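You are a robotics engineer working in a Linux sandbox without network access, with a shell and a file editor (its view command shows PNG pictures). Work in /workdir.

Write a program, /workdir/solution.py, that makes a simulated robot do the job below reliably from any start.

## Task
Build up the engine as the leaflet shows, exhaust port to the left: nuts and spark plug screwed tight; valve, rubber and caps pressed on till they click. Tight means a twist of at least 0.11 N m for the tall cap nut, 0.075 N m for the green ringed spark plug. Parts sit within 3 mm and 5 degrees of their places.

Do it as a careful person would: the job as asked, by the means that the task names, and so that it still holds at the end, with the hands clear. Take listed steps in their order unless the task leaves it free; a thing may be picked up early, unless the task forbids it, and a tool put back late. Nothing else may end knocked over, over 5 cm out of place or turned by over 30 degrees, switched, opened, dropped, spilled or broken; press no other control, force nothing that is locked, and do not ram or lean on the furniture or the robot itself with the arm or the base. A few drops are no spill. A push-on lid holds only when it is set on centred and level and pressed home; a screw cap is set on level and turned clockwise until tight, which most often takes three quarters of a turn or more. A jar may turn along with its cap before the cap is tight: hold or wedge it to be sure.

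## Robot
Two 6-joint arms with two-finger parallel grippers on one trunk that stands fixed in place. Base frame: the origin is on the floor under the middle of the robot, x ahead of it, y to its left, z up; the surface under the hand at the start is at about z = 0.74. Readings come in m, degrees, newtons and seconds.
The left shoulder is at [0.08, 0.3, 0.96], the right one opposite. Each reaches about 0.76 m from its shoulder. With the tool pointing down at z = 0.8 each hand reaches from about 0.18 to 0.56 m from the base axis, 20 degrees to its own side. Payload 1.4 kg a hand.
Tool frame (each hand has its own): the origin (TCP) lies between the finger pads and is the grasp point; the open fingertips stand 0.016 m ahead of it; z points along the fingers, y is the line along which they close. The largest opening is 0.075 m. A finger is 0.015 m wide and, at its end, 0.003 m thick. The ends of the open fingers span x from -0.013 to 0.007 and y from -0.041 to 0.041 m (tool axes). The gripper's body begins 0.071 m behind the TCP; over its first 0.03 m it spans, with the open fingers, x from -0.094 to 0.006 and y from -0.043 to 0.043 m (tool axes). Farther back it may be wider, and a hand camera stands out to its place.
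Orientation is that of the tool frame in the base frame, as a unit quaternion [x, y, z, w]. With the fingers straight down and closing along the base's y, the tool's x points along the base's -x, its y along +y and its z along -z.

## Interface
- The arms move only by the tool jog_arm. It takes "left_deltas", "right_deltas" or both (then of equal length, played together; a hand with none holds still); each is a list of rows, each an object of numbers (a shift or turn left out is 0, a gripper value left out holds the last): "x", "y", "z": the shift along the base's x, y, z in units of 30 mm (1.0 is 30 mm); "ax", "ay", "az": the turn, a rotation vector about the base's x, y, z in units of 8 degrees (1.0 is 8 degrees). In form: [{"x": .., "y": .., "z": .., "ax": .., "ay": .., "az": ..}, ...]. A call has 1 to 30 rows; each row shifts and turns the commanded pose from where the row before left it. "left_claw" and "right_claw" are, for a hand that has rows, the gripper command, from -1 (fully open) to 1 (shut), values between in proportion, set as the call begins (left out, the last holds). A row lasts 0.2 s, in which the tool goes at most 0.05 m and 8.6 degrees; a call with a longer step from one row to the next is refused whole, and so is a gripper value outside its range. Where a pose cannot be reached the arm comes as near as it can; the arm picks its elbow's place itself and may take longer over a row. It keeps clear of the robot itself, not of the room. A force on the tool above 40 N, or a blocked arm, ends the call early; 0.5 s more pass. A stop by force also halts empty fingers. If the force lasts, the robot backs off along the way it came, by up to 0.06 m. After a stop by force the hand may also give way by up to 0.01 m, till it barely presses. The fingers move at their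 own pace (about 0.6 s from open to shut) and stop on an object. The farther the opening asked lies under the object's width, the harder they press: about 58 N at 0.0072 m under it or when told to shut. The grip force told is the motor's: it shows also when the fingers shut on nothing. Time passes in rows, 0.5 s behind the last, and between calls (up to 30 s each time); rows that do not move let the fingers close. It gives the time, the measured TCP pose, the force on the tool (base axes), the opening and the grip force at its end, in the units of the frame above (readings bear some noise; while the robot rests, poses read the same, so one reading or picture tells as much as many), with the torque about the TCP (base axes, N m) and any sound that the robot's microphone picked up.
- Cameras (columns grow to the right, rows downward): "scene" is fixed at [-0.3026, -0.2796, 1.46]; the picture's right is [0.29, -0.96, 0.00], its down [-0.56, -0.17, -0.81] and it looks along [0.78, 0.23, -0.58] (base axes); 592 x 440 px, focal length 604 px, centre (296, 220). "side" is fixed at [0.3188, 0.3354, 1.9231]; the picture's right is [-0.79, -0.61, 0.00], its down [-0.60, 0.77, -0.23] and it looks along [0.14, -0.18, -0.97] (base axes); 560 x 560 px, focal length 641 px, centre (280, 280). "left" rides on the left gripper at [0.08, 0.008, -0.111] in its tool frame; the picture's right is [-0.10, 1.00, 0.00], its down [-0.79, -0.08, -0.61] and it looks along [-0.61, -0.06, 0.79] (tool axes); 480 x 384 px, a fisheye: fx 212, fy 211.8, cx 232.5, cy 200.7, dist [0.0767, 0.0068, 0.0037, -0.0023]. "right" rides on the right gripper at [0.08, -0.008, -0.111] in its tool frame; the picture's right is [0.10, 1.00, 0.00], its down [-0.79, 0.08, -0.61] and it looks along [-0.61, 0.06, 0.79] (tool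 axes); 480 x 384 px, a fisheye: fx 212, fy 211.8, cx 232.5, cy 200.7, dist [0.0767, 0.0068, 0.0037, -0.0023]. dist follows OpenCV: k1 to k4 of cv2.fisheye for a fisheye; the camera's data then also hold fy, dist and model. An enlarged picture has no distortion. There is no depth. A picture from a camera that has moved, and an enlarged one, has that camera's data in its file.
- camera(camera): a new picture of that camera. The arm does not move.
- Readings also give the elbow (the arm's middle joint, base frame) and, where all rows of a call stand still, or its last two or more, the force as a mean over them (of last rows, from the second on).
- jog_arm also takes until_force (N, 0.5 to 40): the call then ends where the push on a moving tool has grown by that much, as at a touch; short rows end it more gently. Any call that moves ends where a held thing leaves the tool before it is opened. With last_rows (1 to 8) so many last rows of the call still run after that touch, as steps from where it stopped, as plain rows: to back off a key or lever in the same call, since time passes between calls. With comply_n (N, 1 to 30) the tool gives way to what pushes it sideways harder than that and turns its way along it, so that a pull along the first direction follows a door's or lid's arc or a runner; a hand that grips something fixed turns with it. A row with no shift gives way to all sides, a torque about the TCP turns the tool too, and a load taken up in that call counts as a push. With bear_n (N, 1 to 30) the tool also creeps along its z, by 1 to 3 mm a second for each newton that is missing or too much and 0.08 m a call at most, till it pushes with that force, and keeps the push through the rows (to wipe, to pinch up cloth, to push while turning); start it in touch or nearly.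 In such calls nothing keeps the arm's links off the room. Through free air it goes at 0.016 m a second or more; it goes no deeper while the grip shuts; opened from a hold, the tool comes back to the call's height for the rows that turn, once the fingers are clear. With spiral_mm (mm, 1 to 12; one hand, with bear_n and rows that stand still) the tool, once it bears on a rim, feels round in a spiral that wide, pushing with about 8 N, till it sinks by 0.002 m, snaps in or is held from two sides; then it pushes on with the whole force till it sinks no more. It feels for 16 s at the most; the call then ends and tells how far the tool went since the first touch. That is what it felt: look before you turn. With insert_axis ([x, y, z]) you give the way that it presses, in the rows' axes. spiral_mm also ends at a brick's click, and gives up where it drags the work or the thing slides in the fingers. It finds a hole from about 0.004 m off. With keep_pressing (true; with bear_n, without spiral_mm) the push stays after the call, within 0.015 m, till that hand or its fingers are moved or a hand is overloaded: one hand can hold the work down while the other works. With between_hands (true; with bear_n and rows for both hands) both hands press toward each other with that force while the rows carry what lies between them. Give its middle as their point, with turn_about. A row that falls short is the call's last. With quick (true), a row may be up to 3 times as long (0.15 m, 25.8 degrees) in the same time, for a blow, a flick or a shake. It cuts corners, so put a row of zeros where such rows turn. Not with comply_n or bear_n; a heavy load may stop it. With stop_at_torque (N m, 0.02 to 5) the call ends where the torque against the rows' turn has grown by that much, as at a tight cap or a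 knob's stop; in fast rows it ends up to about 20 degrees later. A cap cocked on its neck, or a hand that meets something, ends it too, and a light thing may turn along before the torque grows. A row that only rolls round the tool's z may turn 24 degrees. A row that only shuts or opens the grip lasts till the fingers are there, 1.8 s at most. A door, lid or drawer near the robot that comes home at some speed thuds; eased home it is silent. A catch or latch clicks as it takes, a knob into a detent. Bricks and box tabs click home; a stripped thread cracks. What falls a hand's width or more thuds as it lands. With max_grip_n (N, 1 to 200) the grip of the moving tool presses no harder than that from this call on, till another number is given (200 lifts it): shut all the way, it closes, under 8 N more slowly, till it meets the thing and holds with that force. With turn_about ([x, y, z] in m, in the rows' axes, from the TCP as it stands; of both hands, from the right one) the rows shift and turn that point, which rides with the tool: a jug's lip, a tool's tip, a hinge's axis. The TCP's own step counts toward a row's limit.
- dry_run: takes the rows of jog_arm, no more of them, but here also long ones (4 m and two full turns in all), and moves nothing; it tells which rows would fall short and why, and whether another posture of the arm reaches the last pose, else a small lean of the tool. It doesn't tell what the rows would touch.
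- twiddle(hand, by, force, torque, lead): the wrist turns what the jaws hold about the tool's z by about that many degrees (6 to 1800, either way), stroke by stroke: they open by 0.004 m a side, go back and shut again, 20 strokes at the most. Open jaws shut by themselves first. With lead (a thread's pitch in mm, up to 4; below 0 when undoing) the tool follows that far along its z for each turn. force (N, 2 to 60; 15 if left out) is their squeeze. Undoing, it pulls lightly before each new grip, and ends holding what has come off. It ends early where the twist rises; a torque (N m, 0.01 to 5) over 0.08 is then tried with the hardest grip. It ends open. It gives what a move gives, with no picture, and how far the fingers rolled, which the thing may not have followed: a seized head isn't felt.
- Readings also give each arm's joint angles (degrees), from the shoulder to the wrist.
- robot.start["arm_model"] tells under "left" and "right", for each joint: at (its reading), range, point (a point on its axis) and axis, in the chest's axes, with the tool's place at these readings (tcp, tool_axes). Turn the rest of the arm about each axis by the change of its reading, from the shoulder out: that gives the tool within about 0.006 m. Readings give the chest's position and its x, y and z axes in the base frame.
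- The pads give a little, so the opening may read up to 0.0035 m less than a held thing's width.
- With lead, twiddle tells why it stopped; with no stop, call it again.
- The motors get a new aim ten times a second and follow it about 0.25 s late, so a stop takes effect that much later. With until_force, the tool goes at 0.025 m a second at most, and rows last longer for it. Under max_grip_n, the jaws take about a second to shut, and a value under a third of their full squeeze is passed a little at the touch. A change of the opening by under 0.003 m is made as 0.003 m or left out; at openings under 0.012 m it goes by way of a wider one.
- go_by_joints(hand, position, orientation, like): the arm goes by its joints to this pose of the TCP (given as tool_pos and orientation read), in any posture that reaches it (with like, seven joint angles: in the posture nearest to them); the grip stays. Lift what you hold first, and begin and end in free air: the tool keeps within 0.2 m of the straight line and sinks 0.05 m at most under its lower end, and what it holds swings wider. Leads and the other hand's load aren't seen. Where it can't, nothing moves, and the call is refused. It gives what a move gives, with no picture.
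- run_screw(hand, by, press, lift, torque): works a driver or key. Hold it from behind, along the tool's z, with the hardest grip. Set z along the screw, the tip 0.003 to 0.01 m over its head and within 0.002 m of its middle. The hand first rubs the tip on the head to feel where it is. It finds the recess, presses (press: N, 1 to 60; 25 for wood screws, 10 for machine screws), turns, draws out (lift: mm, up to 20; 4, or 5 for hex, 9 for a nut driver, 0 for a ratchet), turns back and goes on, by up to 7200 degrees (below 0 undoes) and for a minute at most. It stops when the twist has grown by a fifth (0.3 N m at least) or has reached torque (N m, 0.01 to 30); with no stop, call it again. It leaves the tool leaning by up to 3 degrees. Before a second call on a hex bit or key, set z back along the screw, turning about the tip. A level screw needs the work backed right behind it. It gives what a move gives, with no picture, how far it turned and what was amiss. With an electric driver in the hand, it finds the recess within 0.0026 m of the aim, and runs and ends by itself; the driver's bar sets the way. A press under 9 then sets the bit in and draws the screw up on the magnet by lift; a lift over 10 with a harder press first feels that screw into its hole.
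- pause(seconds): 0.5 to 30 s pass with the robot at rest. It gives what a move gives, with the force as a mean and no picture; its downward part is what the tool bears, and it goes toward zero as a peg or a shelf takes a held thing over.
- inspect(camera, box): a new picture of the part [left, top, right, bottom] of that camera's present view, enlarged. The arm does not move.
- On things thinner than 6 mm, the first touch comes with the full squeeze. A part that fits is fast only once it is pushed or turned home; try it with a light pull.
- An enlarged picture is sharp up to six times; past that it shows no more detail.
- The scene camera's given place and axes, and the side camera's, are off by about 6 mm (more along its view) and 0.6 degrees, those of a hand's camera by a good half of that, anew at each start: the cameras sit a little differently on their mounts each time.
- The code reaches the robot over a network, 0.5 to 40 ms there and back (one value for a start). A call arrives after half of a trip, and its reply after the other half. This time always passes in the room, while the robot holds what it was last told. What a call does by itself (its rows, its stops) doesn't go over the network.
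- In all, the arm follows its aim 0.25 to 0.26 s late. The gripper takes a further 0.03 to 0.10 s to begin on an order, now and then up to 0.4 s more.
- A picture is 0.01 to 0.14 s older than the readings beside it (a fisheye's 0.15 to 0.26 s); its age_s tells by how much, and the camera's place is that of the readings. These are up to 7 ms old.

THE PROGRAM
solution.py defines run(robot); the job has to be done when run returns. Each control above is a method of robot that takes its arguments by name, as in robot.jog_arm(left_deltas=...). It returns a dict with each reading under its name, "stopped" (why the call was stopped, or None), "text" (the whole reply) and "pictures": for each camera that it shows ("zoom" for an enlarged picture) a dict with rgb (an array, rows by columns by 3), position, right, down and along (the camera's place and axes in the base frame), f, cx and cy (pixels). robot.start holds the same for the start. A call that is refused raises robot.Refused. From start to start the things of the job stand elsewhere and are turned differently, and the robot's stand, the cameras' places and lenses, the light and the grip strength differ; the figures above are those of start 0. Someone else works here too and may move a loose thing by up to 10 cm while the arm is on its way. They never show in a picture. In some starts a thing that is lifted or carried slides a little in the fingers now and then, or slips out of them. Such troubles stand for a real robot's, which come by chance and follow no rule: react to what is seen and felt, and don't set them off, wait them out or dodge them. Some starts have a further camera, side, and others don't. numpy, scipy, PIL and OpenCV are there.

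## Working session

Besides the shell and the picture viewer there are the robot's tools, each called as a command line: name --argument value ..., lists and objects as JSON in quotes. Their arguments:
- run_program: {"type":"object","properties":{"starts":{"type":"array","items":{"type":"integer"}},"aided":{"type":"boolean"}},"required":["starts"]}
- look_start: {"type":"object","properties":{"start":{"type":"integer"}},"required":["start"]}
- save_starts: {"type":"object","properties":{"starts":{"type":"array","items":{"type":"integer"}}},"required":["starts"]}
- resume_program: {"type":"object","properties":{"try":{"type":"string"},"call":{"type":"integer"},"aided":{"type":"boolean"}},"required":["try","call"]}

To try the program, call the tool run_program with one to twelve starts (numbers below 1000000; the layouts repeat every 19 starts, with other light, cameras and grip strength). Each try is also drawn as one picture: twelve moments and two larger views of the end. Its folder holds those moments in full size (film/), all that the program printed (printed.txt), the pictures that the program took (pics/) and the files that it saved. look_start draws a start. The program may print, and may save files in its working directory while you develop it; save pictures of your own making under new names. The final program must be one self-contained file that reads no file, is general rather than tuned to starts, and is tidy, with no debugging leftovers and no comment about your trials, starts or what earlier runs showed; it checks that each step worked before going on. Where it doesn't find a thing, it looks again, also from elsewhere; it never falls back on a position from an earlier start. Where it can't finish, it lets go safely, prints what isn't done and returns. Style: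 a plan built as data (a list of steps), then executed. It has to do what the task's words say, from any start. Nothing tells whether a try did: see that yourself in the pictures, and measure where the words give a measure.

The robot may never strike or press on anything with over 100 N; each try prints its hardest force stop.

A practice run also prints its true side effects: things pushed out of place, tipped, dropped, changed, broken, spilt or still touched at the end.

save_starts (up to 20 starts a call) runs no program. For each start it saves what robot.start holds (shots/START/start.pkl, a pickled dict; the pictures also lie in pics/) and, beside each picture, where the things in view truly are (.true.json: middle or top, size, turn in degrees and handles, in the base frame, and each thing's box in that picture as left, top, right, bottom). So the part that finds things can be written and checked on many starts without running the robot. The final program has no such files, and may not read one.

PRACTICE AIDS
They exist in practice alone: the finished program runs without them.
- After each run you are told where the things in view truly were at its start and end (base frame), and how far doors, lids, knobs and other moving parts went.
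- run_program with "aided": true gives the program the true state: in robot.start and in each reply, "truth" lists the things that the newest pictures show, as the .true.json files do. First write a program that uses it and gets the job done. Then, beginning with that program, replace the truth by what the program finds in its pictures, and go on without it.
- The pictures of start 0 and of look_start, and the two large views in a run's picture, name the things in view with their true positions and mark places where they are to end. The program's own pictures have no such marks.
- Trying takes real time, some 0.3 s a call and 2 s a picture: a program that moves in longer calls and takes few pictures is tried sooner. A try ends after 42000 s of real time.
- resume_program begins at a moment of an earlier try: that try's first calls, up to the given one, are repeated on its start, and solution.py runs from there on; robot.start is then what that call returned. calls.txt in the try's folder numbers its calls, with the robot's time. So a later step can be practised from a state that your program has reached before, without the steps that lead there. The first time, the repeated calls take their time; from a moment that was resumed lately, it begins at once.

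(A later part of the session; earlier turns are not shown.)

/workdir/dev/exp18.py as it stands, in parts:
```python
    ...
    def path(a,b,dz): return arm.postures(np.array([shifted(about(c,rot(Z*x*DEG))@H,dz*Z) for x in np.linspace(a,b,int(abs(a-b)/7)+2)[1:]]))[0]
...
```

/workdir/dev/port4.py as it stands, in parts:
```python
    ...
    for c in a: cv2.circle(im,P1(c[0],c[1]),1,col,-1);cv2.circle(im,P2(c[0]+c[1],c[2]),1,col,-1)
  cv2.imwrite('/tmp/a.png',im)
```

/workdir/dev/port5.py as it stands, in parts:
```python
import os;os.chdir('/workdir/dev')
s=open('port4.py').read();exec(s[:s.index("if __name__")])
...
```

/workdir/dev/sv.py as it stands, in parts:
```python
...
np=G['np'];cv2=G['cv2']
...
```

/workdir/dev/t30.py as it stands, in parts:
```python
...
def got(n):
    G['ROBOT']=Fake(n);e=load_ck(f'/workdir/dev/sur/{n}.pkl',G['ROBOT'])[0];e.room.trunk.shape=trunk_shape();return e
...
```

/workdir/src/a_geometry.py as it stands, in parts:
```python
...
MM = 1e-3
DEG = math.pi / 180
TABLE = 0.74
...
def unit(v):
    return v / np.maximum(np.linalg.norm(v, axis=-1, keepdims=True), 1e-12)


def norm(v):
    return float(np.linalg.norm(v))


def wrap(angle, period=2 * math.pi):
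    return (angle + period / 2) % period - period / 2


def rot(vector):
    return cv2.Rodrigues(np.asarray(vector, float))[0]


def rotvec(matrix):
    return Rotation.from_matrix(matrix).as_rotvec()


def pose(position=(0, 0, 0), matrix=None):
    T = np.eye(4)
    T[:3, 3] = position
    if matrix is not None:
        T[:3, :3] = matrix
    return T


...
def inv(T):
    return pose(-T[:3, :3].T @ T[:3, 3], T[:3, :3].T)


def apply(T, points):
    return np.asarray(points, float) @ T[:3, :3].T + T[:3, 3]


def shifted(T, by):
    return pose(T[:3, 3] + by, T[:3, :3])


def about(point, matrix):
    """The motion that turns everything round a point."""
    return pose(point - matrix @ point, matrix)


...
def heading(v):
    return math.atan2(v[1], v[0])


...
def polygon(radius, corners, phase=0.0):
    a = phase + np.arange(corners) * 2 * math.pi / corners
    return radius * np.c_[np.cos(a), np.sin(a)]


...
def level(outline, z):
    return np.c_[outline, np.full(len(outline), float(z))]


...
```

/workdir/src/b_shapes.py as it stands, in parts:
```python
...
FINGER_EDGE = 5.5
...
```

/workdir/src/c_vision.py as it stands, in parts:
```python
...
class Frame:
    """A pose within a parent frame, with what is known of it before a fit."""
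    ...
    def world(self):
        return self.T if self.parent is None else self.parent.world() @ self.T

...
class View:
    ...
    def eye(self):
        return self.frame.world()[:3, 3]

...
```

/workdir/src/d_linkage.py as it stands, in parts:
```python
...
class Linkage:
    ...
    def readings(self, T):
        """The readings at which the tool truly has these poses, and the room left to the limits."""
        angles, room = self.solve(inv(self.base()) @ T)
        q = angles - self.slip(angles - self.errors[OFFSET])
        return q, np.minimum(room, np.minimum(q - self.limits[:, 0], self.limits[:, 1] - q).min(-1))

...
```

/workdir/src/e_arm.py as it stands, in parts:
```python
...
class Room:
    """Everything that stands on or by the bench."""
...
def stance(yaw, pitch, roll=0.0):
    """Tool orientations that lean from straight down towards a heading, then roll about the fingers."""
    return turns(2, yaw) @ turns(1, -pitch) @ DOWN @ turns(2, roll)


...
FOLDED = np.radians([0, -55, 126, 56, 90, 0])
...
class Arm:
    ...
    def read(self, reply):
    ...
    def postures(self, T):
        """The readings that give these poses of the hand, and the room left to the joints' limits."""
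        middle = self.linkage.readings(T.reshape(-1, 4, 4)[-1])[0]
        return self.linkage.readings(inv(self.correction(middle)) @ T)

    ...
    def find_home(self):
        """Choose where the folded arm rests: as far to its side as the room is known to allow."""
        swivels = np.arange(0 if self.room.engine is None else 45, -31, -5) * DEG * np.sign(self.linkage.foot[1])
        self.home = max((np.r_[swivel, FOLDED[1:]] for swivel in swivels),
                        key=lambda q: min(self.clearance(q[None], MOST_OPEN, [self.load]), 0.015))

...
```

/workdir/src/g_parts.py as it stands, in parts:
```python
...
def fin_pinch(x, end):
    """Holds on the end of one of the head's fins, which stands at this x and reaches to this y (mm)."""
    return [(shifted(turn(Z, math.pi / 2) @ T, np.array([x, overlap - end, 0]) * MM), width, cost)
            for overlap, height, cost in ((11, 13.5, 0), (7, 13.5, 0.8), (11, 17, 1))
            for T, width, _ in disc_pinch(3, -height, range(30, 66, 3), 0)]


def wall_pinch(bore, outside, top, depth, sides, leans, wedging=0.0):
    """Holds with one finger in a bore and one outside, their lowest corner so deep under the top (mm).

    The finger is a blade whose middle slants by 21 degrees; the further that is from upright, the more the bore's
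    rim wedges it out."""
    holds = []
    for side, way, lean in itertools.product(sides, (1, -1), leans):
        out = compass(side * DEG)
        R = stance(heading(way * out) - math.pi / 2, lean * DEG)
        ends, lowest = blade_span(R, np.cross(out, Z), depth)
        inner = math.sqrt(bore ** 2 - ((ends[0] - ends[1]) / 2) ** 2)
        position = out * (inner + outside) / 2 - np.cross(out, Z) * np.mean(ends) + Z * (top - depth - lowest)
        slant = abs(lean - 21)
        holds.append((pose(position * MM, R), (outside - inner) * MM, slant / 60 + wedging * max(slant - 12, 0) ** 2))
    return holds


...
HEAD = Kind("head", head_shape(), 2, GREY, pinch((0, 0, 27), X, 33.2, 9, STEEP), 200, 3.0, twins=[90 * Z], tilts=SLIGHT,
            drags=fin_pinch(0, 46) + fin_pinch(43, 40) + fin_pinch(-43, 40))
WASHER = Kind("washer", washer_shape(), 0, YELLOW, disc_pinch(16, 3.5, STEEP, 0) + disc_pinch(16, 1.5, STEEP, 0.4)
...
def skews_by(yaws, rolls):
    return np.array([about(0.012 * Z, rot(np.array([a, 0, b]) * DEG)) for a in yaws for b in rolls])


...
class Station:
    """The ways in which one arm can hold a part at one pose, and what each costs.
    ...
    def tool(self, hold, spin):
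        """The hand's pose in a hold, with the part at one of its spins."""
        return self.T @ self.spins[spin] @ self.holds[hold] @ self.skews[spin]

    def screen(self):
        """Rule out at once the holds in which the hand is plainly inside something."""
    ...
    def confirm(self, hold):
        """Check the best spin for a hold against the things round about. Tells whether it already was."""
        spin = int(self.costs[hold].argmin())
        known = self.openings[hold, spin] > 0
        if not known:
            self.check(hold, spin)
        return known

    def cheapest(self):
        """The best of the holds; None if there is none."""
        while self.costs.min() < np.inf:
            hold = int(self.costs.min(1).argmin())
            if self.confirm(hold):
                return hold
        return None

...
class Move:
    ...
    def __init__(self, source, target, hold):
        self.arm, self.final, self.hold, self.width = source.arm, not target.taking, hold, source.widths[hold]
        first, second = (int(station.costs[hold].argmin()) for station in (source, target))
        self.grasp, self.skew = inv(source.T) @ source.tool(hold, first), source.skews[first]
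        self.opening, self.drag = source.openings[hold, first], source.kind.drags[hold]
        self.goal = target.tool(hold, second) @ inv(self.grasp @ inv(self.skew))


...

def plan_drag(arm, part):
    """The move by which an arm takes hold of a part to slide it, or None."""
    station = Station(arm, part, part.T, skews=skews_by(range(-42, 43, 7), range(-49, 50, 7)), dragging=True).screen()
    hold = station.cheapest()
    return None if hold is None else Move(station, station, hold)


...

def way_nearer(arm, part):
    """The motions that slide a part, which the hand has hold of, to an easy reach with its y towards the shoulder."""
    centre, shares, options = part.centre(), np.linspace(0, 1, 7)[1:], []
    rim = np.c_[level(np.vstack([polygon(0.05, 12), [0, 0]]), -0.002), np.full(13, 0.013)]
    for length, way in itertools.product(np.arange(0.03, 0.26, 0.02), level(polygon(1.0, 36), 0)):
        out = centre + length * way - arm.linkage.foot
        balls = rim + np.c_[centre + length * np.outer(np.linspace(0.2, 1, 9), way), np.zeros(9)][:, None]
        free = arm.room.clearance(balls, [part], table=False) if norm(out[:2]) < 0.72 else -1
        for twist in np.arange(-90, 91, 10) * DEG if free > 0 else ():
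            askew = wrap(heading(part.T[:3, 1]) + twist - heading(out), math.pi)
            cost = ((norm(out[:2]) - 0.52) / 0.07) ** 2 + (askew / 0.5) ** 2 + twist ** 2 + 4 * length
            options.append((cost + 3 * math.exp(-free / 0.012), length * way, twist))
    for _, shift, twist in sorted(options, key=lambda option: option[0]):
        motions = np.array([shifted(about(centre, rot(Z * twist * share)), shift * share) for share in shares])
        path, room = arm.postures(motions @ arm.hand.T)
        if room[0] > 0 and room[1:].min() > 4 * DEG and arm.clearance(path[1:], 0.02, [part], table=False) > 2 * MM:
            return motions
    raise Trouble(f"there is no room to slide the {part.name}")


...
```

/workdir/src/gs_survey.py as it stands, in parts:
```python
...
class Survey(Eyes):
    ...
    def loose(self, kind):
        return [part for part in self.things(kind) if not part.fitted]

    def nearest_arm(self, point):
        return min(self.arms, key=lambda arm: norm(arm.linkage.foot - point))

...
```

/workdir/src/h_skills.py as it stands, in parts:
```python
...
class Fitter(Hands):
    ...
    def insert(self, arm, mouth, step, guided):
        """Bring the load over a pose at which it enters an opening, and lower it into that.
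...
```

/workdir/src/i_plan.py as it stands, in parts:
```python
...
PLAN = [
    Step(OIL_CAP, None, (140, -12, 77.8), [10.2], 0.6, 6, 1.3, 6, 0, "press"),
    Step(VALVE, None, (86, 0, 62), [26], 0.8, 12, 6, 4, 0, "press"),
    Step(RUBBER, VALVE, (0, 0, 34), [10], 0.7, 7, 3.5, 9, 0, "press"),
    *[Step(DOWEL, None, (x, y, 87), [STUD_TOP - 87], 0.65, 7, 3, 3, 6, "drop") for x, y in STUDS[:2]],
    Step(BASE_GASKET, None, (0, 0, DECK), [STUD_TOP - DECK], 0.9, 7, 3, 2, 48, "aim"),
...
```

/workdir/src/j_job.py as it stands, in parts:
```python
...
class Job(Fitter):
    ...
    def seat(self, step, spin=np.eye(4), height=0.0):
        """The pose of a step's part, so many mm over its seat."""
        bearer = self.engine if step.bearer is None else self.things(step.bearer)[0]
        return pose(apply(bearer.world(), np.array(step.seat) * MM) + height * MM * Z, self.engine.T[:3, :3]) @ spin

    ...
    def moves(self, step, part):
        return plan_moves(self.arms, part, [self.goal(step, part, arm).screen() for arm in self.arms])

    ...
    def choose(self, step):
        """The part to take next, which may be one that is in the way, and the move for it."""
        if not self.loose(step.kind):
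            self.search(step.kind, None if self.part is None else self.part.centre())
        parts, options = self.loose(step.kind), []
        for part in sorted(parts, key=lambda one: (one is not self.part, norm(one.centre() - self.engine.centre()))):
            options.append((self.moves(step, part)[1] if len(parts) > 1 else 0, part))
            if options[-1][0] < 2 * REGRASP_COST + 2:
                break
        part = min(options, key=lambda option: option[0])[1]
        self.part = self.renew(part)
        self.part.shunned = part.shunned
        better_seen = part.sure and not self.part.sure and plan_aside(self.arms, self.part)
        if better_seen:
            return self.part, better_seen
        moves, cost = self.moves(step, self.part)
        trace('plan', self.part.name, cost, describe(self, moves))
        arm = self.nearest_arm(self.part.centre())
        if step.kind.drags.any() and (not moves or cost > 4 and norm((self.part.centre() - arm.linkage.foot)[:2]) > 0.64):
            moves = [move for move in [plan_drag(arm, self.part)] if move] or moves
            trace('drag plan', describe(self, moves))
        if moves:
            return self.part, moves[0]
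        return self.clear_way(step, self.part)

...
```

```bash
cd /workdir/runs; for d in 069_* 07*_*; do [ -f $d/log.txt ] && grep -E "drag plan|dragged| drag \[|missed the head|grip .* of 3.00|done 9 head" $d/log.txt | grep -q "drag" && { echo "== $d"; grep -E "drag plan|dragged|missed the head|grip .* of 3.00|done 9 head|look at head" $d/log.txt | cut -c1-130 | grep -v "look at" | head -9; }; done 2>/dev/null | head -90; grep -n -A32 "def look_at" ../src/gs_survey.py
```

```text
== 069_start22
829 drag plan [('left', 'hold 57 lean 57', 'skew 35', 25, [-0.44, -0.01, 0.02], 0.9)]
842 grip 3.30 of 3.00 20.60 [ 2.39 -3.86  3.02 -1.31 -1.31 -1.63]
845 dragged 3.00 [ 0.86  0.1  -0.63 -0.56  0.17  0.19]
CK call 913 t 1039 cpu 179 done 9 head
== 069_start24
1047 drag plan [('left', 'hold 119 lean 53', 'skew 16', 17, [-0.31, 0.0, -0.01], 1.0)]
1062 grip 3.20 of 3.00 22.90 [-0.82  1.61 -0.98  0.51  0.03  1.07]
1064 dragged 3.20 [ 4.09  2.58  3.65 -1.1  -0.48  0.82]
CK call 1124 t 1205 cpu 154 done 9 head
== 069_start25
686 drag plan [('left', 'hold 83 lean 55', 'skew 14', 25, [-0.34, 0.03, 0.01], 1.0)]
699 grip 2.70 of 3.00 25.00 [-0.31 -0.41  1.47 -0.92  0.65  0.59]
701 dragged 2.90 [ 3.72 -2.53  0.11 -1.17 -0.28 -0.39]
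711 drag plan [('left', 'hold 92 lean 45', 'skew 0', 17, [-0.35, -0.05, -0.0], 1.0)]
723 grip 2.80 of 3.00 23.50 [ 0.76 -0.05  0.52 -0.43  0.07 -0.14]
725 dragged 2.80 [ 1.12  3.31 -0.92  0.26 -0.01  0.59]
CK call 784 t 926 cpu 146 done 9 head
== 069_start30
683 drag plan [('left', 'hold 48 lean 57', 'skew 21', 12, [-0.42, 0.02, 0.0], 1.0)]
695 grip 0.00 of 3.00 39.40 [ 3.27 -0.51  5.75 -0.82 -0.68 -0.85]
head: the fingers have missed the head
707 drag plan [('left', 'hold 96 lean 57', 'skew 28', 25, [-0.44, 0.02, 0.02], 0.9)]
722 grip 2.70 of 3.00 22.70 [ 3.4  -2.61  2.44 -0.03 -1.37 -1.05]
724 dragged 2.70 [0.54 3.1  1.1  0.45 0.15 0.21]
734 drag plan [('left', 'hold 94 lean 51', 'skew 0', 17, [-0.29, 0.01, 0.0], 1.0)]
747 grip 2.70 of 3.00 22.70 [ 0.46  0.1  -0.45 -0.1   0.36 -0.74]
749 dragged 2.70 [ 1.28 -3.24  1.07 -0.06 -0.18  0.31]
== 069_start34
747 drag plan [('left', 'hold 93 lean 52', 'skew 29', 25, [-0.36, 0.03, 0.01], 1.0)]
761 grip 2.80 of 3.00 22.40 [ 1.65 -0.21  1.45  0.42 -0.36 -0.4 ]
763 dragged 2.80 [ 2.1   0.67  0.81  0.79 -0.1   0.16]
CK call 826 t 912 cpu 142 done 9 head
== 069_start36
1137 drag plan [('left', 'hold 95 lean 55', 'skew 16', 25, [-0.41, -0.01, 0.01], 1.0)]
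1151 grip 2.90 of 3.00 21.00 [ 0.82  1.13  1.49 -0.07  0.33 -0.65]
1153 dragged 2.90 [-2.5   1.89  0.28  0.8   0.74 -0.19]
1163 drag plan [('left', 'hold 95 lean 54', 'skew 0', 17, [-0.3, -0.0, -0.0], 1.0)]
1177 grip 2.70 of 3.00 21.80 [ 0.25 -0.34  0.48  0.18  0.57 -0.85]
1179 dragged 2.70 [ 0.66  3.83 -0.54 -0.01 -0.36  0.88]
1189 drag plan [('left', 'hold 93 lean 48', 'skew 0', 17, [-0.27, 0.03, 0.0], 1.0)]
1202 grip 2.90 of 3.00 20.80 [-0.5  -0.36  0.28 -0.75  0.66 -0.76]
1204 dragged 2.90 [-0.43 -0.09 -1.27  0.25 -0.05  0.65]
== 073_start38
717 drag plan [('left', 'hold 119 lean 54', 'skew 7', 25, [-0.43, 0.0, 0.0], 1.0)]
732 grip 2.70 of 3.00 19.70 [-0.43  0.51 -2.21  0.31  0.39 -0.85]
734 dragged 2.70 [-0.69  4.97  1.6   0.82  0.52 -0.16]
744 drag plan [('left', 'hold 94 lean 51', 'skew 0', 17, [-0.35, -0.03, 0.0], 1.0)]
757 grip 3.00 of 3.00 18.20 [ 0.28 -0.19 -0.58 -0.19  0.12 -0.45]
759 dragged 3.00 [ 1.89  4.95 -0.08  0.37 -0.15  1.43]
CK call 830 t 952 cpu 162 done 9 head
== 073_start41
979 drag plan [('left', 'hold 57 lean 57', 'skew 35', 25, [-0.44, -0.01, 0.02], 0.9)]
999 grip 2.70 of 3.00 24.30 [-0.99 -4.12  2.25 -1.93 -0.11 -1.29]
1002 dragged 2.70 [ 2.98  1.28  1.68 -0.75 -0.52  0.33]
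CK call 1072 t 1236 cpu 142 done 9 head
== 073_start44
834 drag plan [('left', 'hold 71 lean 54', 'skew 0', 17, [-0.33, 0.04, 0.0], 1.0)]
844 grip 2.70 of 3.00 24.00 [-1.12  0.13 -0.93  0.32 -0.33  0.41]
847 dragged 2.70 [ 0.68 -1.19 -0.03 -0.19 -0.04 -0.47]
CK call 926 t 1073 cpu 136 done 9 head
== 073_start62
666 drag plan [('left', 'hold 120 lean 56', 'skew 25', 17, [-0.3, -0.0, -0.01], 1.0)]
679 grip 0.00 of 3.00 0.70 [ 6.78 -1.42  5.93 -1.14 -2.89 -0.65]
head: the fingers have missed the head
688 drag plan [('left', 'hold 69 lean 49', 'skew 16', 25, [-0.31, 0.01, 0.01], 1.0)]
703 grip 2.60 of 3.00 23.80 [ 1.59  0.96  1.85 -0.73 -0.35  1.2 ]
705 dragged 2.60 [ 2.54  0.76  1.04 -0.72 -0.    0.22]
CK call 764 t 838 cpu 115 done 9 head
== 073_start71
870 drag plan [('left', 'hold 69 lean 49', 'skew 10', 25, [-0.36, 0.03, 0.01], 1.0)]
882 grip 2.70 of 3.00 21.30 [-0.41 -0.08  0.23  0.04  0.41  0.23]
884 dragged 2.70 [ 0.93 -2.98  0.89 -0.24  0.09  0.12]
CK call 942 t 985 cpu 135 done 9 head
== 073_start72
730 drag plan [('left', 'hold 93 lean 52', 'skew 29', 25, [-0.36, 0.03, 0.01], 1.0)]
743 grip 2.70 of 3.00 21.50 [-0.4   0.73  3.01 -0.02  0.41  0.33]
745 dragged 2.70 [ 2.8   0.35  1.19  0.85 -0.6   0.2 ]
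CK call 805 t 915 cpu 132 done 9 head
== 073_start74
1209 drag plan [('left', 'hold 117 lean 50', 'skew 14', 25, [-0.4, -0.01, 0.01], 1.0)]
1223 grip 2.60 of 3.00 21.30 [-0.63 -0.18  0.25 -0.63 -0.33 -0.39]
1225 dragged 3.00 [ 4.91  6.44  0.66  1.58 -0.97  0.69]
CK call 1284 t 1420 cpu 158 done 9 head
== 075_start79
929 drag plan [('left', 'hold 57 lean 57', 'skew 35', 25, [-0.44, -0.02, 0.02], 0.9)]
946 grip 0.00 of 3.00 19.00 [ 4.65  2.24 11.59  0.34  0.29  0.24]
head: the fingers have missed the head
955 drag plan [('left', 'hold 57 lean 57', 'skew 35', 25, [-0.45, -0.01, 0.02], 0.9)]
975 grip 8.10 of 3.00 18.30 [ 1.35  1.46 -3.38 -2.   -0.71 -0.64]
150:    def look_at(self, part):
151-        """Find a loose part anew from close by, however it lies. Gives None if it is not there.
152-
153-        A faint find holds only if pictures from further sides bear it out."""
154-        further, last = self.close_views(part, 7), None
155-        views = list(itertools.islice(further, 4))
156-        if not views:
157-            return part
158-        self.room.bodies.remove(part)
159-        while views:
160-            finder, hint = self.finder(views, part.kind), (last or part).rested(self.room)
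161-            finder.align([body for body in self.things(*FIXTURES) if norm(body.centre() - part.centre()) < 0.25])
162-            found = next(iter(finder.find([part.kind], [(part.kind, hint)], [part.centre()], 0.52)), None)
163-            for view in views[1::2]: show(view, [found] if found else [], 'look at')
164-            trace('look at', part.name, found and (gap(part.T, found.T) * np.repeat([1000, 1 / DEG], 3), round(float(found.merit), 2)))
165-            if found is None:
166-                break
167-            again = last and norm(found.centre() - last.centre()) < 4 * MM and angle(found.T[:3, 2], last.T[:3, 2]) < 10 * DEG
168-            if found.merit > (0.64 if again else 0.8):
169-                found.T = found.rested(self.room, 4 * DEG)
170-                if part.kind is BARREL:
171-                    self.find_port(found, views)
172-                return found
173-            views, last = list(itertools.islice(further, 4)), found
174-            self.room.bodies.remove(found)
175-        return None
176-
177-    def search(self, kind, last):
178-        """Look for a part round the place where it was last known to be, and then all over the bench."""
179-        cells = self.bench_cells()
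180-        nearby = [] if last is None else [(cells[np.linalg.norm((cells - last)[:, :2], axis=1) < 0.15], (0.26, 0.38))]
181-        for area, far in nearby + [(cells, (0.33, 0.45)), (cells, (0.26, 0.36))]:
182-            self.survey(area, far, kind)
```

```bash
cd /workdir; cp -r src bak/src_076b; cat > /tmp/e1.py <<'EOF'
import sys;sys.path.insert(0,'/workdir/dev');from sub import *
sub('src/g_parts.py','''def wall_pinch(''','''def fin_hooks():
    """Holds with no width: the shut fingers lie across the crest of an outer fin of the head, their tips behind it."""
    holds = []
    for yaw, lean in itertools.product(range(-45, 46, 15), range(36, 61, 3)):
        R = stance(yaw * DEG, lean * DEG)
        past = min(13.5 / R[0, 2], -15 / R[2, 2])
        holds.append((pose(([-41.5, 0, 33] - R @ [FINGER_EDGE, 0, 16 - past]) * MM, R), 0.0, 1 + (yaw / 35) ** 2))
    return holds


def wall_pinch(''')
sub('src/g_parts.py',"+ fin_pinch(-43, 40))","+ fin_pinch(-43, 40) + fin_hooks())")
sub('src/g_parts.py',"self.opening, self.drag = source.openings[hold, first], source.kind.drags[hold]","self.opening, self.drag = source.openings[hold, first] * bool(self.width), source.kind.drags[hold]")
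sub('src/g_parts.py','''    """The move by which an arm takes hold of a part to slide it, or None."""
    station = Station(arm, part, part.T, skews=skews_by(range(-42, 43, 7), range(-49, 50, 7)), dragging=True).screen()
    hold = station.cheapest()
''','''    """The move by which an arm takes hold of a part to slide it, or None. A hook serves only to draw it from afar."""
    station = Station(arm, part, part.T, skews=skews_by(range(-42, 43, 7), range(-49, 50, 7)), dragging=True)
    station.costs[np.ix_(part.kind.widths == 0, (station.askew > 0) | (not is_far(arm, part)))] = np.inf
    hold = station.screen().cheapest()
''')
sub('src/g_parts.py','''def plan_drag(arm, part):''','''def is_far(arm, part):
    return norm((part.centre() - arm.linkage.foot)[:2]) > 0.64


def plan_drag(arm, part):''')
sub('src/g_parts.py','''def way_nearer(arm, part):
    """The motions that slide a part, which the hand has hold of, to an easy reach with its y towards the shoulder."""
    centre, shares, options = part.centre(), np.linspace(0, 1, 7)[1:], []
''','''def way_nearer(arm, part, hooked):
    """The motions that slide a part, which the hand has hold of, to an easy reach with its y towards the shoulder.

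    A part that is only hooked cannot be turned, and goes about the way of its x."""
    centre, shares, options = part.centre(), np.linspace(0, 1, 7)[1:], []
    ways = [way for way in level(polygon(1.0, 36), 0) if not hooked or abs(way @ part.T[:3, 0]) > 0.86]
''')
sub('src/g_parts.py',"itertools.product(np.arange(0.03, 0.26, 0.02), level(polygon(1.0, 36), 0)):","itertools.product(np.arange(0.03, 0.26, 0.02), ways):")
sub('src/g_parts.py',"for twist in np.arange(-90, 91, 10) * DEG if free > 0 else ():","for twist in np.arange(-90, 91, 10)[[9] if hooked else ...] * DEG if free > 0 else ():")
sub('src/j_job.py',"(not moves or cost > 4 and norm((self.part.centre() - arm.linkage.foot)[:2]) > 0.64)","(not moves or cost > 4 and is_far(arm, self.part))")
EOF
python3 /tmp/e1.py; cat dev/t62.py | head -40
```

```text
exec(open('t30.py').read())
import time
np.set_printoptions(precision=2,suppress=True,linewidth=200)
ONLY=os.environ.get('ONLY')
def feas(n):
    e=got(n);e.__class__=Job;out=[];t0=time.time();e.tips=None;e.tried=[];e.room.trunk=Room().trunk
    for a in e.arms: a.home=np.r_[math.copysign(45*DEG,a.linkage.foot[1]),FOLDED[1:]];a.q=a.home;a.load=None
    for b in e.room.bodies:
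        if isinstance(b,Part): b.shunned=0.
    for s in PLAN:
        parts=e.loose(s.kind)
        if not parts or s.bearer and not e.things(s.bearer): out.append(s.kind.name+':absent');continue
        best=([],np.inf,parts[0])
        if not ONLY or s.kind.name in ONLY.split(','):
            for p in parts:
                m,c=e.moves(s,p)
                if c<best[1]: best=m,c,p
                if c<4: break
            m,c,p=best
            if c>8 or len(m)>2 or ONLY or any(norm(rotvec(x.skew[:3,:3]))>.01 for x in m):
                r=min(norm((p.centre()-a.linkage.foot)[:2]) for a in e.arms)
                out.append(f"{s.kind.name}:{''.join(x.arm.side[0] for x in m)}/{c:.0f}"+(f"[r{r:.2f} x{p.centre()[0]:.2f} e{tuple(int(x) for x in apply(inv(e.engine.T),p.centre())*1000)} t{angle(p.T[:3,2],Z)/DEG:.0f}]" if not m else f'~{norm(rotvec(m[0].skew[:3,:3]))/DEG:.0f}'))
        p=best[2];p.T=e.seat(s);p.fitted=True
        if s.finish=='screw' and (not ONLY or s.kind.name in ONLY.split(',')):
            try:
                a,P=e.stroke(p,e.seat(s),THREADS[s.kind])
                if len(P)<17: out.append(f"stroke{len(P)*7.5-7.5}")
            except Trouble: out.append('NOSTROKE '+s.kind.name)
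    print(n,'%.0fs'%(time.time()-t0),' '.join(out),flush=True)
for n in map(int,sys.argv[1:]): feas(n)
```

```bash
cd /workdir/dev; cat > hook.py <<'EOF'
exec(open('t30.py').read())
import time
np.set_printoptions(precision=2,suppress=True,linewidth=200)
def setup(n):
    e=got(n);e.__class__=Job;e.tips=None;e.tried=[];e.room.trunk=Room().trunk
    for a in e.arms: a.home=np.r_[math.copysign(45*DEG,a.linkage.foot[1]),FOLDED[1:]];a.q=a.home;a.load=None;a.fix=np.eye(4);a.find_home()
    for b in e.room.bodies:
        if isinstance(b,Part): b.shunned=0.
    for s in PLAN[:8]:
        if e.loose(s.kind): p=e.loose(s.kind)[0];p.T=e.seat(s);p.fitted=True
    return e
def chain(e,p):
    s=PLAN[8];out=[]
    for _ in range(5):
        arm=e.nearest_arm(p.centre());o=p.centre()-arm.linkage.foot
        here='r%.2f/%d'%(norm(o[:2]),wrap(heading(p.T[:3,1])-heading(o),math.pi)/DEG)
        m,c=e.moves(s,p)
        if not m or c>4 and is_far(arm,p):
            d=plan_drag(arm,p)
            if d:
                T=p.T@d.grasp;q,room=arm.postures(T);arm.hand=Frame(T);keep=arm.q;arm.q=q
                out.append(here+' %s skew%.0f q3=%.0f'%('pinch' if d.width else 'HOOK',norm(rotvec(d.skew[:3,:3]))/DEG,q[2]/DEG))
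                p.T=T@d.skew@inv(d.grasp)@inv(p.T)@p.T if False else T@inv(HEAD.holds[d.hold])
                p.T=pose((*p.T[:2,3],TABLE),rot(Z*heading(p.T[:3,0])))
                try: p.T=way_nearer(arm,p,not d.width)[-1]@p.T
                except Trouble as t: out.append(str(t));return out
                finally: arm.q=keep
                continue
        out.append(here+' moves %d cost %.1f'%(len(m),c));return out
    return out
for n in map(int,sys.argv[1:]):
    for yaw,far in eval(os.environ.get('CASES','[(0,0)]')):
        e=setup(n);p=e.loose(HEAD)[0];arm=e.nearest_arm(p.centre())
        p.T=shifted(about(p.centre(),rot(Z*yaw*DEG))@p.T,far*unit((p.centre()-arm.linkage.foot)*[1,1,0]))
        t0=time.time();print(n,yaw,far,' -> '.join(chain(e,p)),'%.0fs'%(time.time()-t0),flush=True)
EOF
(python3 hook.py 0 1 2 3 4 5 6 7 8 9 > /tmp/h1.txt 2>&1 &) ; python3 hook.py 10 11 12 13 14 15 16 17 18 > /tmp/h2.txt 2>&1; sleep 20; cat /tmp/h1.txt /tmp/h2.txt
```

```text
0 0 0 r0.74/24 pinch skew7 q3=34 -> r0.69/21 moves 1 cost 1.2 3s
1 0 0 r0.37/7 moves 1 cost 0.3 1s
2 0 0 r0.48/57 moves 1 cost 0.3 1s
3 0 0 r0.74/-69 pinch skew35 q3=37 -> r0.61/-20 moves 1 cost 0.2 2s
4 0 0 r0.70/8 pinch skew0 q3=50 -> r0.62/6 moves 1 cost 0.5 2s
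5 0 0 r0.72/4 pinch skew14 q3=34 -> r0.66/-13 moves 1 cost 1.1 2s
6 0 0 r0.74/-13 pinch skew7 q3=37 -> r0.67/19 moves 1 cost 1.7 3s
Traceback (most recent call last):
  File "/workdir/dev/hook.py", line 33, in <module>
    e=setup(n);p=e.loose(HEAD)[0];arm=e.nearest_arm(p.centre())
  File "/workdir/dev/hook.py", line 10, in setup
    if e.loose(s.kind): p=e.loose(s.kind)[0];p.T=e.seat(s);p.fitted=True
                                                 ~~~~~~^^^
  File "/workdir/src/j_job.py", line 15, in seat
    bearer = self.engine if step.bearer is None else self.things(step.bearer)[0]
                                                     ~~~~~~~~~~~~~~~~~~~~~~~~^^^
IndexError: list index out of range
10 0 0 r0.41/-85 moves 1 cost 0.8 1s
11 0 0 r0.74/10 pinch skew36 q3=41 -> r0.61/0 moves 1 cost 0.1 2s
12 0 0 r0.48/-8 moves 1 cost 0.1 1s
13 0 0 r0.36/65 moves 1 cost 0.3 1s
14 0 0 r0.73/-29 pinch skew14 q3=39 -> r0.61/-7 moves 1 cost 0.5 2s
15 0 0 r0.68/81 HOOK skew0 q3=73 -> r0.51/63 moves 1 cost 0.3 2s
16 0 0 r0.36/10 moves 1 cost 0.2 1s
17 0 0 r0.72/45 HOOK skew0 q3=38 -> r0.71/43 HOOK skew0 q3=46 -> there is no room to slide the head 3s
18 0 0 r0.44/-89 moves 1 cost 0.9 1s
```

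```bash
cd /workdir/dev; sed -i 's/^for n in map(int,sys.argv\[1:\]):/for n in map(int,sys.argv[1:] if __name__=="__main__" else []):/; s/if e.loose(s.kind): p=/if e.loose(s.kind) and (s.bearer is None or e.things(s.bearer)): p=/' hook.py; cat > /tmp/t.py <<'EOF'
exec(open('hook.py').read())
import cv2
ims=[]
for n in (3,11,17,0):
    e=setup(n);p=e.loose(HEAD)[0];arm=e.nearest_arm(p.centre())
    st=Station(arm,p,p.T,dragging=True)
    hk=np.flatnonzero(HEAD.widths==0)
    c=st.costs[hk].min(1).reshape(7,-1);print(n,'before',c.min(1))
    st.screen()
    for h in hk:
        if np.isfinite(st.costs[h].min()): st.confirm(h)
    print(' after',st.costs[hk].min(1).reshape(7,-1).min(1))
    T=st.tool(hk[:,None],np.arange(2));q,room=arm.linkage.readings(T);print(' room',(room.max(1)/DEG).reshape(7,-1)[:,-4:].T.round(0))
    im=np.full((500,500,3),255,np.uint8);px=lambda P:np.c_[250-(P[:,1]-.3)*600,500-P[:,0]*600].astype(np.int32)
    for b in e.room.bodies:
        P=apply(b.world(),b.shape.corners);h=ConvexHull(P[:,:2]).vertices;cv2.polylines(im,[px(P[h])],True,(0,0,0),1);cv2.putText(im,b.name[:6],tuple(int(x) for x in px(b.centre()[None])[0]),0,.35,(200,0,0))
    for x in (-43,-15,15,43): cv2.polylines(im,[px(apply(p.T,np.array([[x,-40,0],[x,40,0]])*MM))],False,(0,0,255),1)
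    cv2.circle(im,tuple(int(x) for x in px(arm.linkage.foot[None])[0]),5,(0,150,0),-1)
    for w in e.room.walls:
        o=-w[3]*w[:3];d=np.cross(w[:3],Z);cv2.polylines(im,[px(np.array([o-2*d,o+2*d]))],False,(0,150,255),1)
    ims.append(im)
cv2.imwrite('/tmp/a.png',np.vstack([np.hstack(ims[:2]),np.hstack(ims[2:])]))
EOF
python3 /tmp/t.py
```

```text
Traceback (most recent call last):
  File "/tmp/t.py", line 1, in <module>
    exec(open('hook.py').read())
    ~~~~^^^^^^^^^^^^^^^^^^^^^^^^
  File "<string>", line 1, in <module>
  File "<string>", line 1, in <module>
ModuleNotFoundError: No module named 'sv'
```

View /tmp/a.png

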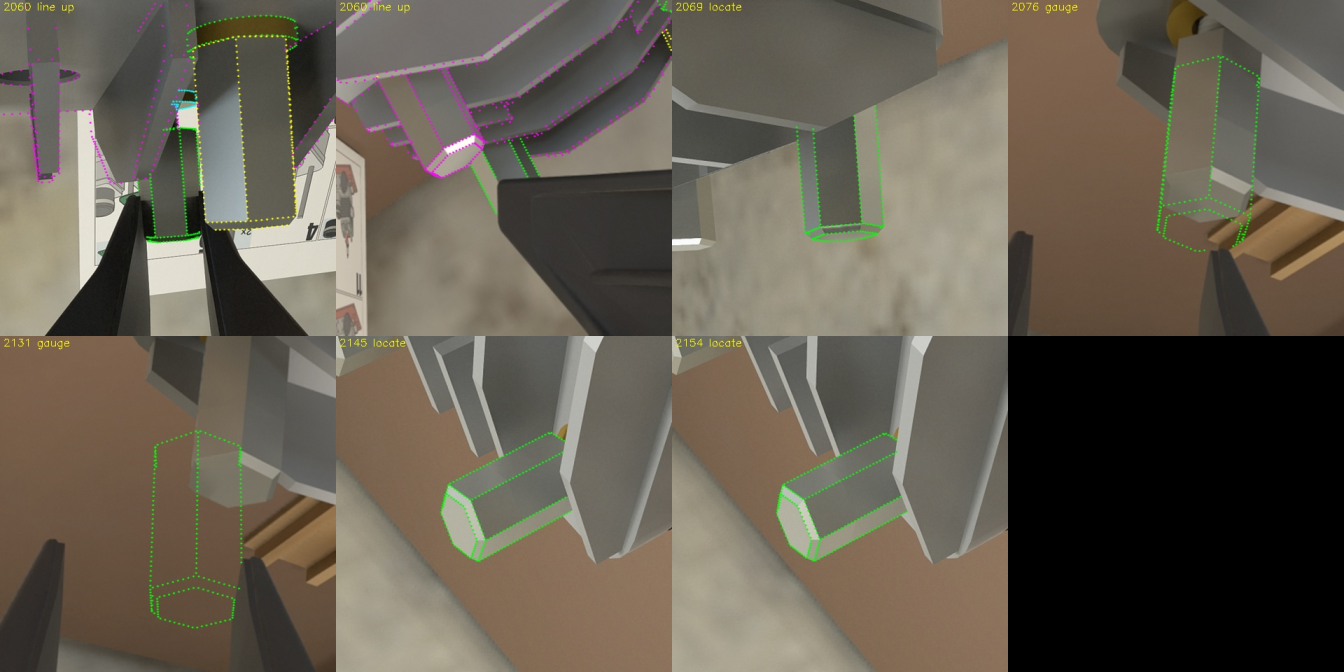

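```bash
cd /workdir/dev; cp /tmp/t.py hk2.py; python3 hk2.py
```

```text
3 before [inf inf inf inf inf inf inf]
 after [inf inf inf inf inf inf inf]
 room [[ -36.  -26.  -24.  -31.  -46.  -69. -100.]
 [ -29.  -18.  -16.  -24.  -39.  -64.  -97.]
 [ -22.  -11.   -9.  -17.  -33.  -59.  -94.]
 [ -15.   -4.   -2.  -10.  -27.  -54.  -91.]]
11 before [inf inf inf inf inf inf inf]
 after [inf inf inf inf inf inf inf]
 room [[-111. -144. -182. -152. -115.  -85.  -64.]
 [-107. -143. -184. -153. -112.  -80.  -58.]
 [-103. -142. -186. -154. -109.  -74.  -52.]
 [ -99. -140. -189. -155. -106.  -70.  -46.]]
17 before [ inf  inf  inf  inf  inf 1.95 2.51]
 after [ inf  inf  inf  inf  inf 2.01  inf]
 room [[-139. -103.  -68.  -39.  -20.   -9.   -6.]
 [-142. -102.  -64.  -34.  -13.   -1.    1.]
 [-145. -102.  -60.  -28.   -6.    6.    8.]
 [-149. -102.  -56.  -23.   -0.   13.   15.]]
0 before [inf inf inf inf inf inf inf]
 after [inf inf inf inf inf inf inf]
 room [[-143. -180. -148. -111.  -79.  -56.  -42.]
 [-141. -182. -149. -108.  -74.  -49.  -35.]
 [-139. -184. -150. -106.  -69.  -43.  -29.]
 [-137. -186. -152. -104.  -64.  -38.  -22.]]
```

View /tmp/a.png

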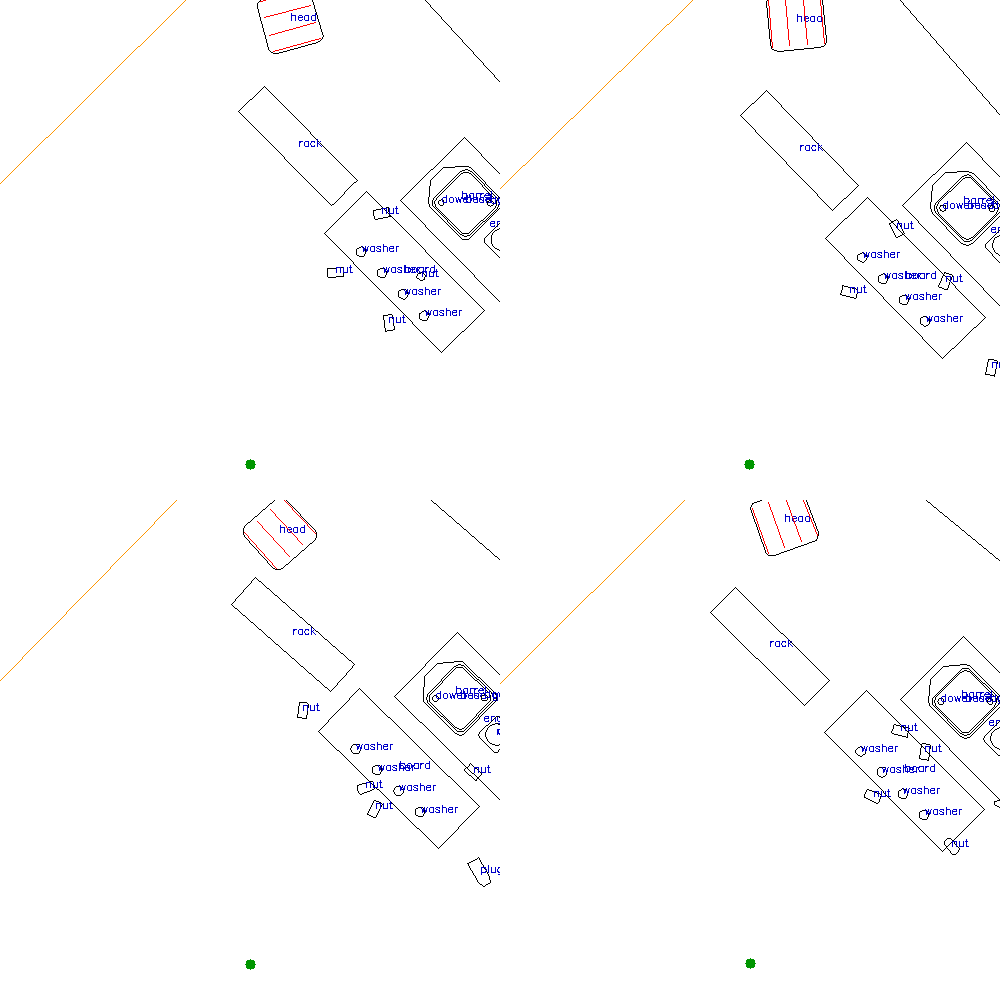

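```bash
cd /workdir/runs; for x in "069_start30 686 695" "073_start62 670 679" "075_start79 935 946" "075_start79 962 975" "075_start87 740 790" "076_start98 777 784" "076_start98 802 813"; do set -- $x; echo "== $x"; awk -v a=$2 -v b=$3 '$1>=a && $1<=b' $1/log.txt | grep -E "settle|grip|drag plan" | cut -c1-90 | awk '{printf "%s | ", $0} END{print ""}' | sed 's/ settle//g; s/  */ /g' | cut -c1-900; done
```

```text
== 069_start30 686 695
693 [-1.02 -3.66 -2.24 -0.02 0.06 -0.01] | 694 [ 0.33 -0.02 -0.37 0.24 -0.1 0.29] | 695 grip 0.00 of 3.00 39.40 [ 3.27 -0.51 5.75 -0.82 -0.68 -0.85] | 
== 073_start62 670 679
676 [ 1.35 3.6 -2.18 -0.01 -0.03 -0.03] | 677 [-0.04 -0.37 2.12 -0.25 0.22 -0.37] | 678 [-0.84 0.17 0.16 0.28 0.31 0.14] | 679 grip 0.00 of 3.00 0.70 [ 6.78 -1.42 5.93 -1.14 -2.89 -0.65] | 
== 075_start79 935 946
939 [-0.86 1.07 -6.46 -0.05 0.04 0.02] | 940 [ 3.79 0.32 5.5 -0.04 -0.27 0.01] | 941 [ 0.32 0.12 3.66 -0.16 0.04 0.1 ] | 942 [-0.53 -0.28 4.07 -0.17 0.02 0.09] | 943 [ 0.15 0.06 6.71 -0.07 -0.27 0.02] | 944 [-0.85 -0.24 5.57 -0.08 -0.3 0.01] | 945 [-0.14 -0.63 0.33 -0.09 -0.51 -0.02] | 946 grip 0.00 of 3.00 19.00 [ 4.65 2.24 11.59 0.34 0.29 0.24] | 
== 075_start79 962 975
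965 [ 0.65 2.67 -10.3 -0.03 -0.05 -0.03] | 966 [ 0.81 -0.84 6.03 -0.18 0.55 -0.19] | 967 [-0.14 -0.62 8.22 -0.03 0.55 -0.3 ] | 968 [-0.79 -0.72 7.86 0.05 0.52 -0.37] | 969 [-0.03 -0.49 7.43 0.07 0.29 -0.34] | 970 [-2.36 -0.6 7.24 0.09 0.33 -0.37] | 971 [ 5.63 -0.56 22.79 -0.02 -0.75 -0.24] | 972 [-13.76 -0.29 -50.74 0.1 1.22 -0.32] | 973 [ 3.99 -2.43 6.49 0.02 -0.62 -0.34] | 975 grip 8.10 of 3.00 18.30 [ 1.35 1.46 -3.38 -2. -0.71 -0.64] | 
== 075_start87 740 790
749 [-1.58 -2.53 -5.23 0.03 0.13 -0.04] | 750 [-1.09 -0.64 -4.64 0.11 0.05 0.12] | 751 [-0.76 -0.16 -0.92 0.33 -0.04 -0.03] | 752 [-1.18 0.16 -1.28 0.32 -0.02 0.02] | 753 [-0.71 0.06 -1.04 0.33 -0.05 -0.03] | 754 [-0.85 0.53 -1.31 0.33 -0.06 -0.01] | 755 [-0.45 0.34 -1.1 0.22 -0.08 0.1 ] | 756 [-0.55 0.34 -1.24 0.19 -0.1 0.12] | 757 [-0.34 0.42 -0.94 0.19 -0.11 0.12] | 758 grip 0.00 of 3.00 0.30 [ 2.96 -0.45 6.73 -0.24 -0.43 -0.63] | 767 drag plan [('left', 'hold 107 lean 54', 'skew 28', 25, [-0.44, 0.02, 0.02], 0.9)] | 777 [ 0.76 -2.44 -0.25 -0.04 -0.09 0.04] | 778 [ 0.8 -1.14 -0.19 0.22 -0.08 -0.02] | 779 [ 0.37 0.03 -0.32 0.54 -0.03 -0.21] | 780 grip 0.00 of 3.00 42.40 [ 3.55 -5.65 5.86 -2.03 -1.05 -0.17] | 789 drag plan [('left', 'hold 107 lean 58', 'skew 25', 25, [-0.45, 0.03, 0.02], 0.9)] | 
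== 076_start98 777 784
778 [ -5.38 1.78 -12.18 -0.02 0.37 -0.03] | 779 [-2.93 -0.01 -6.15 -0.12 0.11 -0.17] | 780 [-1.81 -0.53 -4.05 -0.12 0.04 -0.19] | 781 [-0.47 -1.13 -2.93 -0.14 -0.01 -0.18] | 782 [ 0.33 -0.55 -0.79 -0.51 -0.14 -0.49] | 783 [ 0.07 -0.38 -0.49 -0.46 -0.18 -0.54] | 784 grip 0.00 of 3.00 0.00 [ 3.95 0.3 7.39 1.2 -0.61 1.61] | 
== 076_start98 802 813
803 [ -1.82 0.55 -11.64 0.01 0.13 -0.02] | 804 [ 1.03 0.51 6.63 -0.16 0.04 0.15] | 805 [-1.35 0.11 6.57 -0.24 0.09 0.2 ] | 806 [ -8.06 0.68 -26.56 -0.22 0.59 0.21] | 807 [ 4.14 -0.22 17.46 -0.29 -0.67 0.22] | 808 [ -9.31 0.5 -36.36 -0.27 0.78 0.24] | 809 [ -1.79 -0.17 -14.48 -0.2 0.39 0.31] | 810 [ 0.21 -1.45 -6.49 0.46 0.7 0.4 ] | 811 [ 3.87 -2.69 9.56 1.09 0.59 0.07] | 813 grip 0.00 of 3.00 4.10 [ -0.86 1.49 -13.75 -1.31 -2.03 -0.25] | 
```

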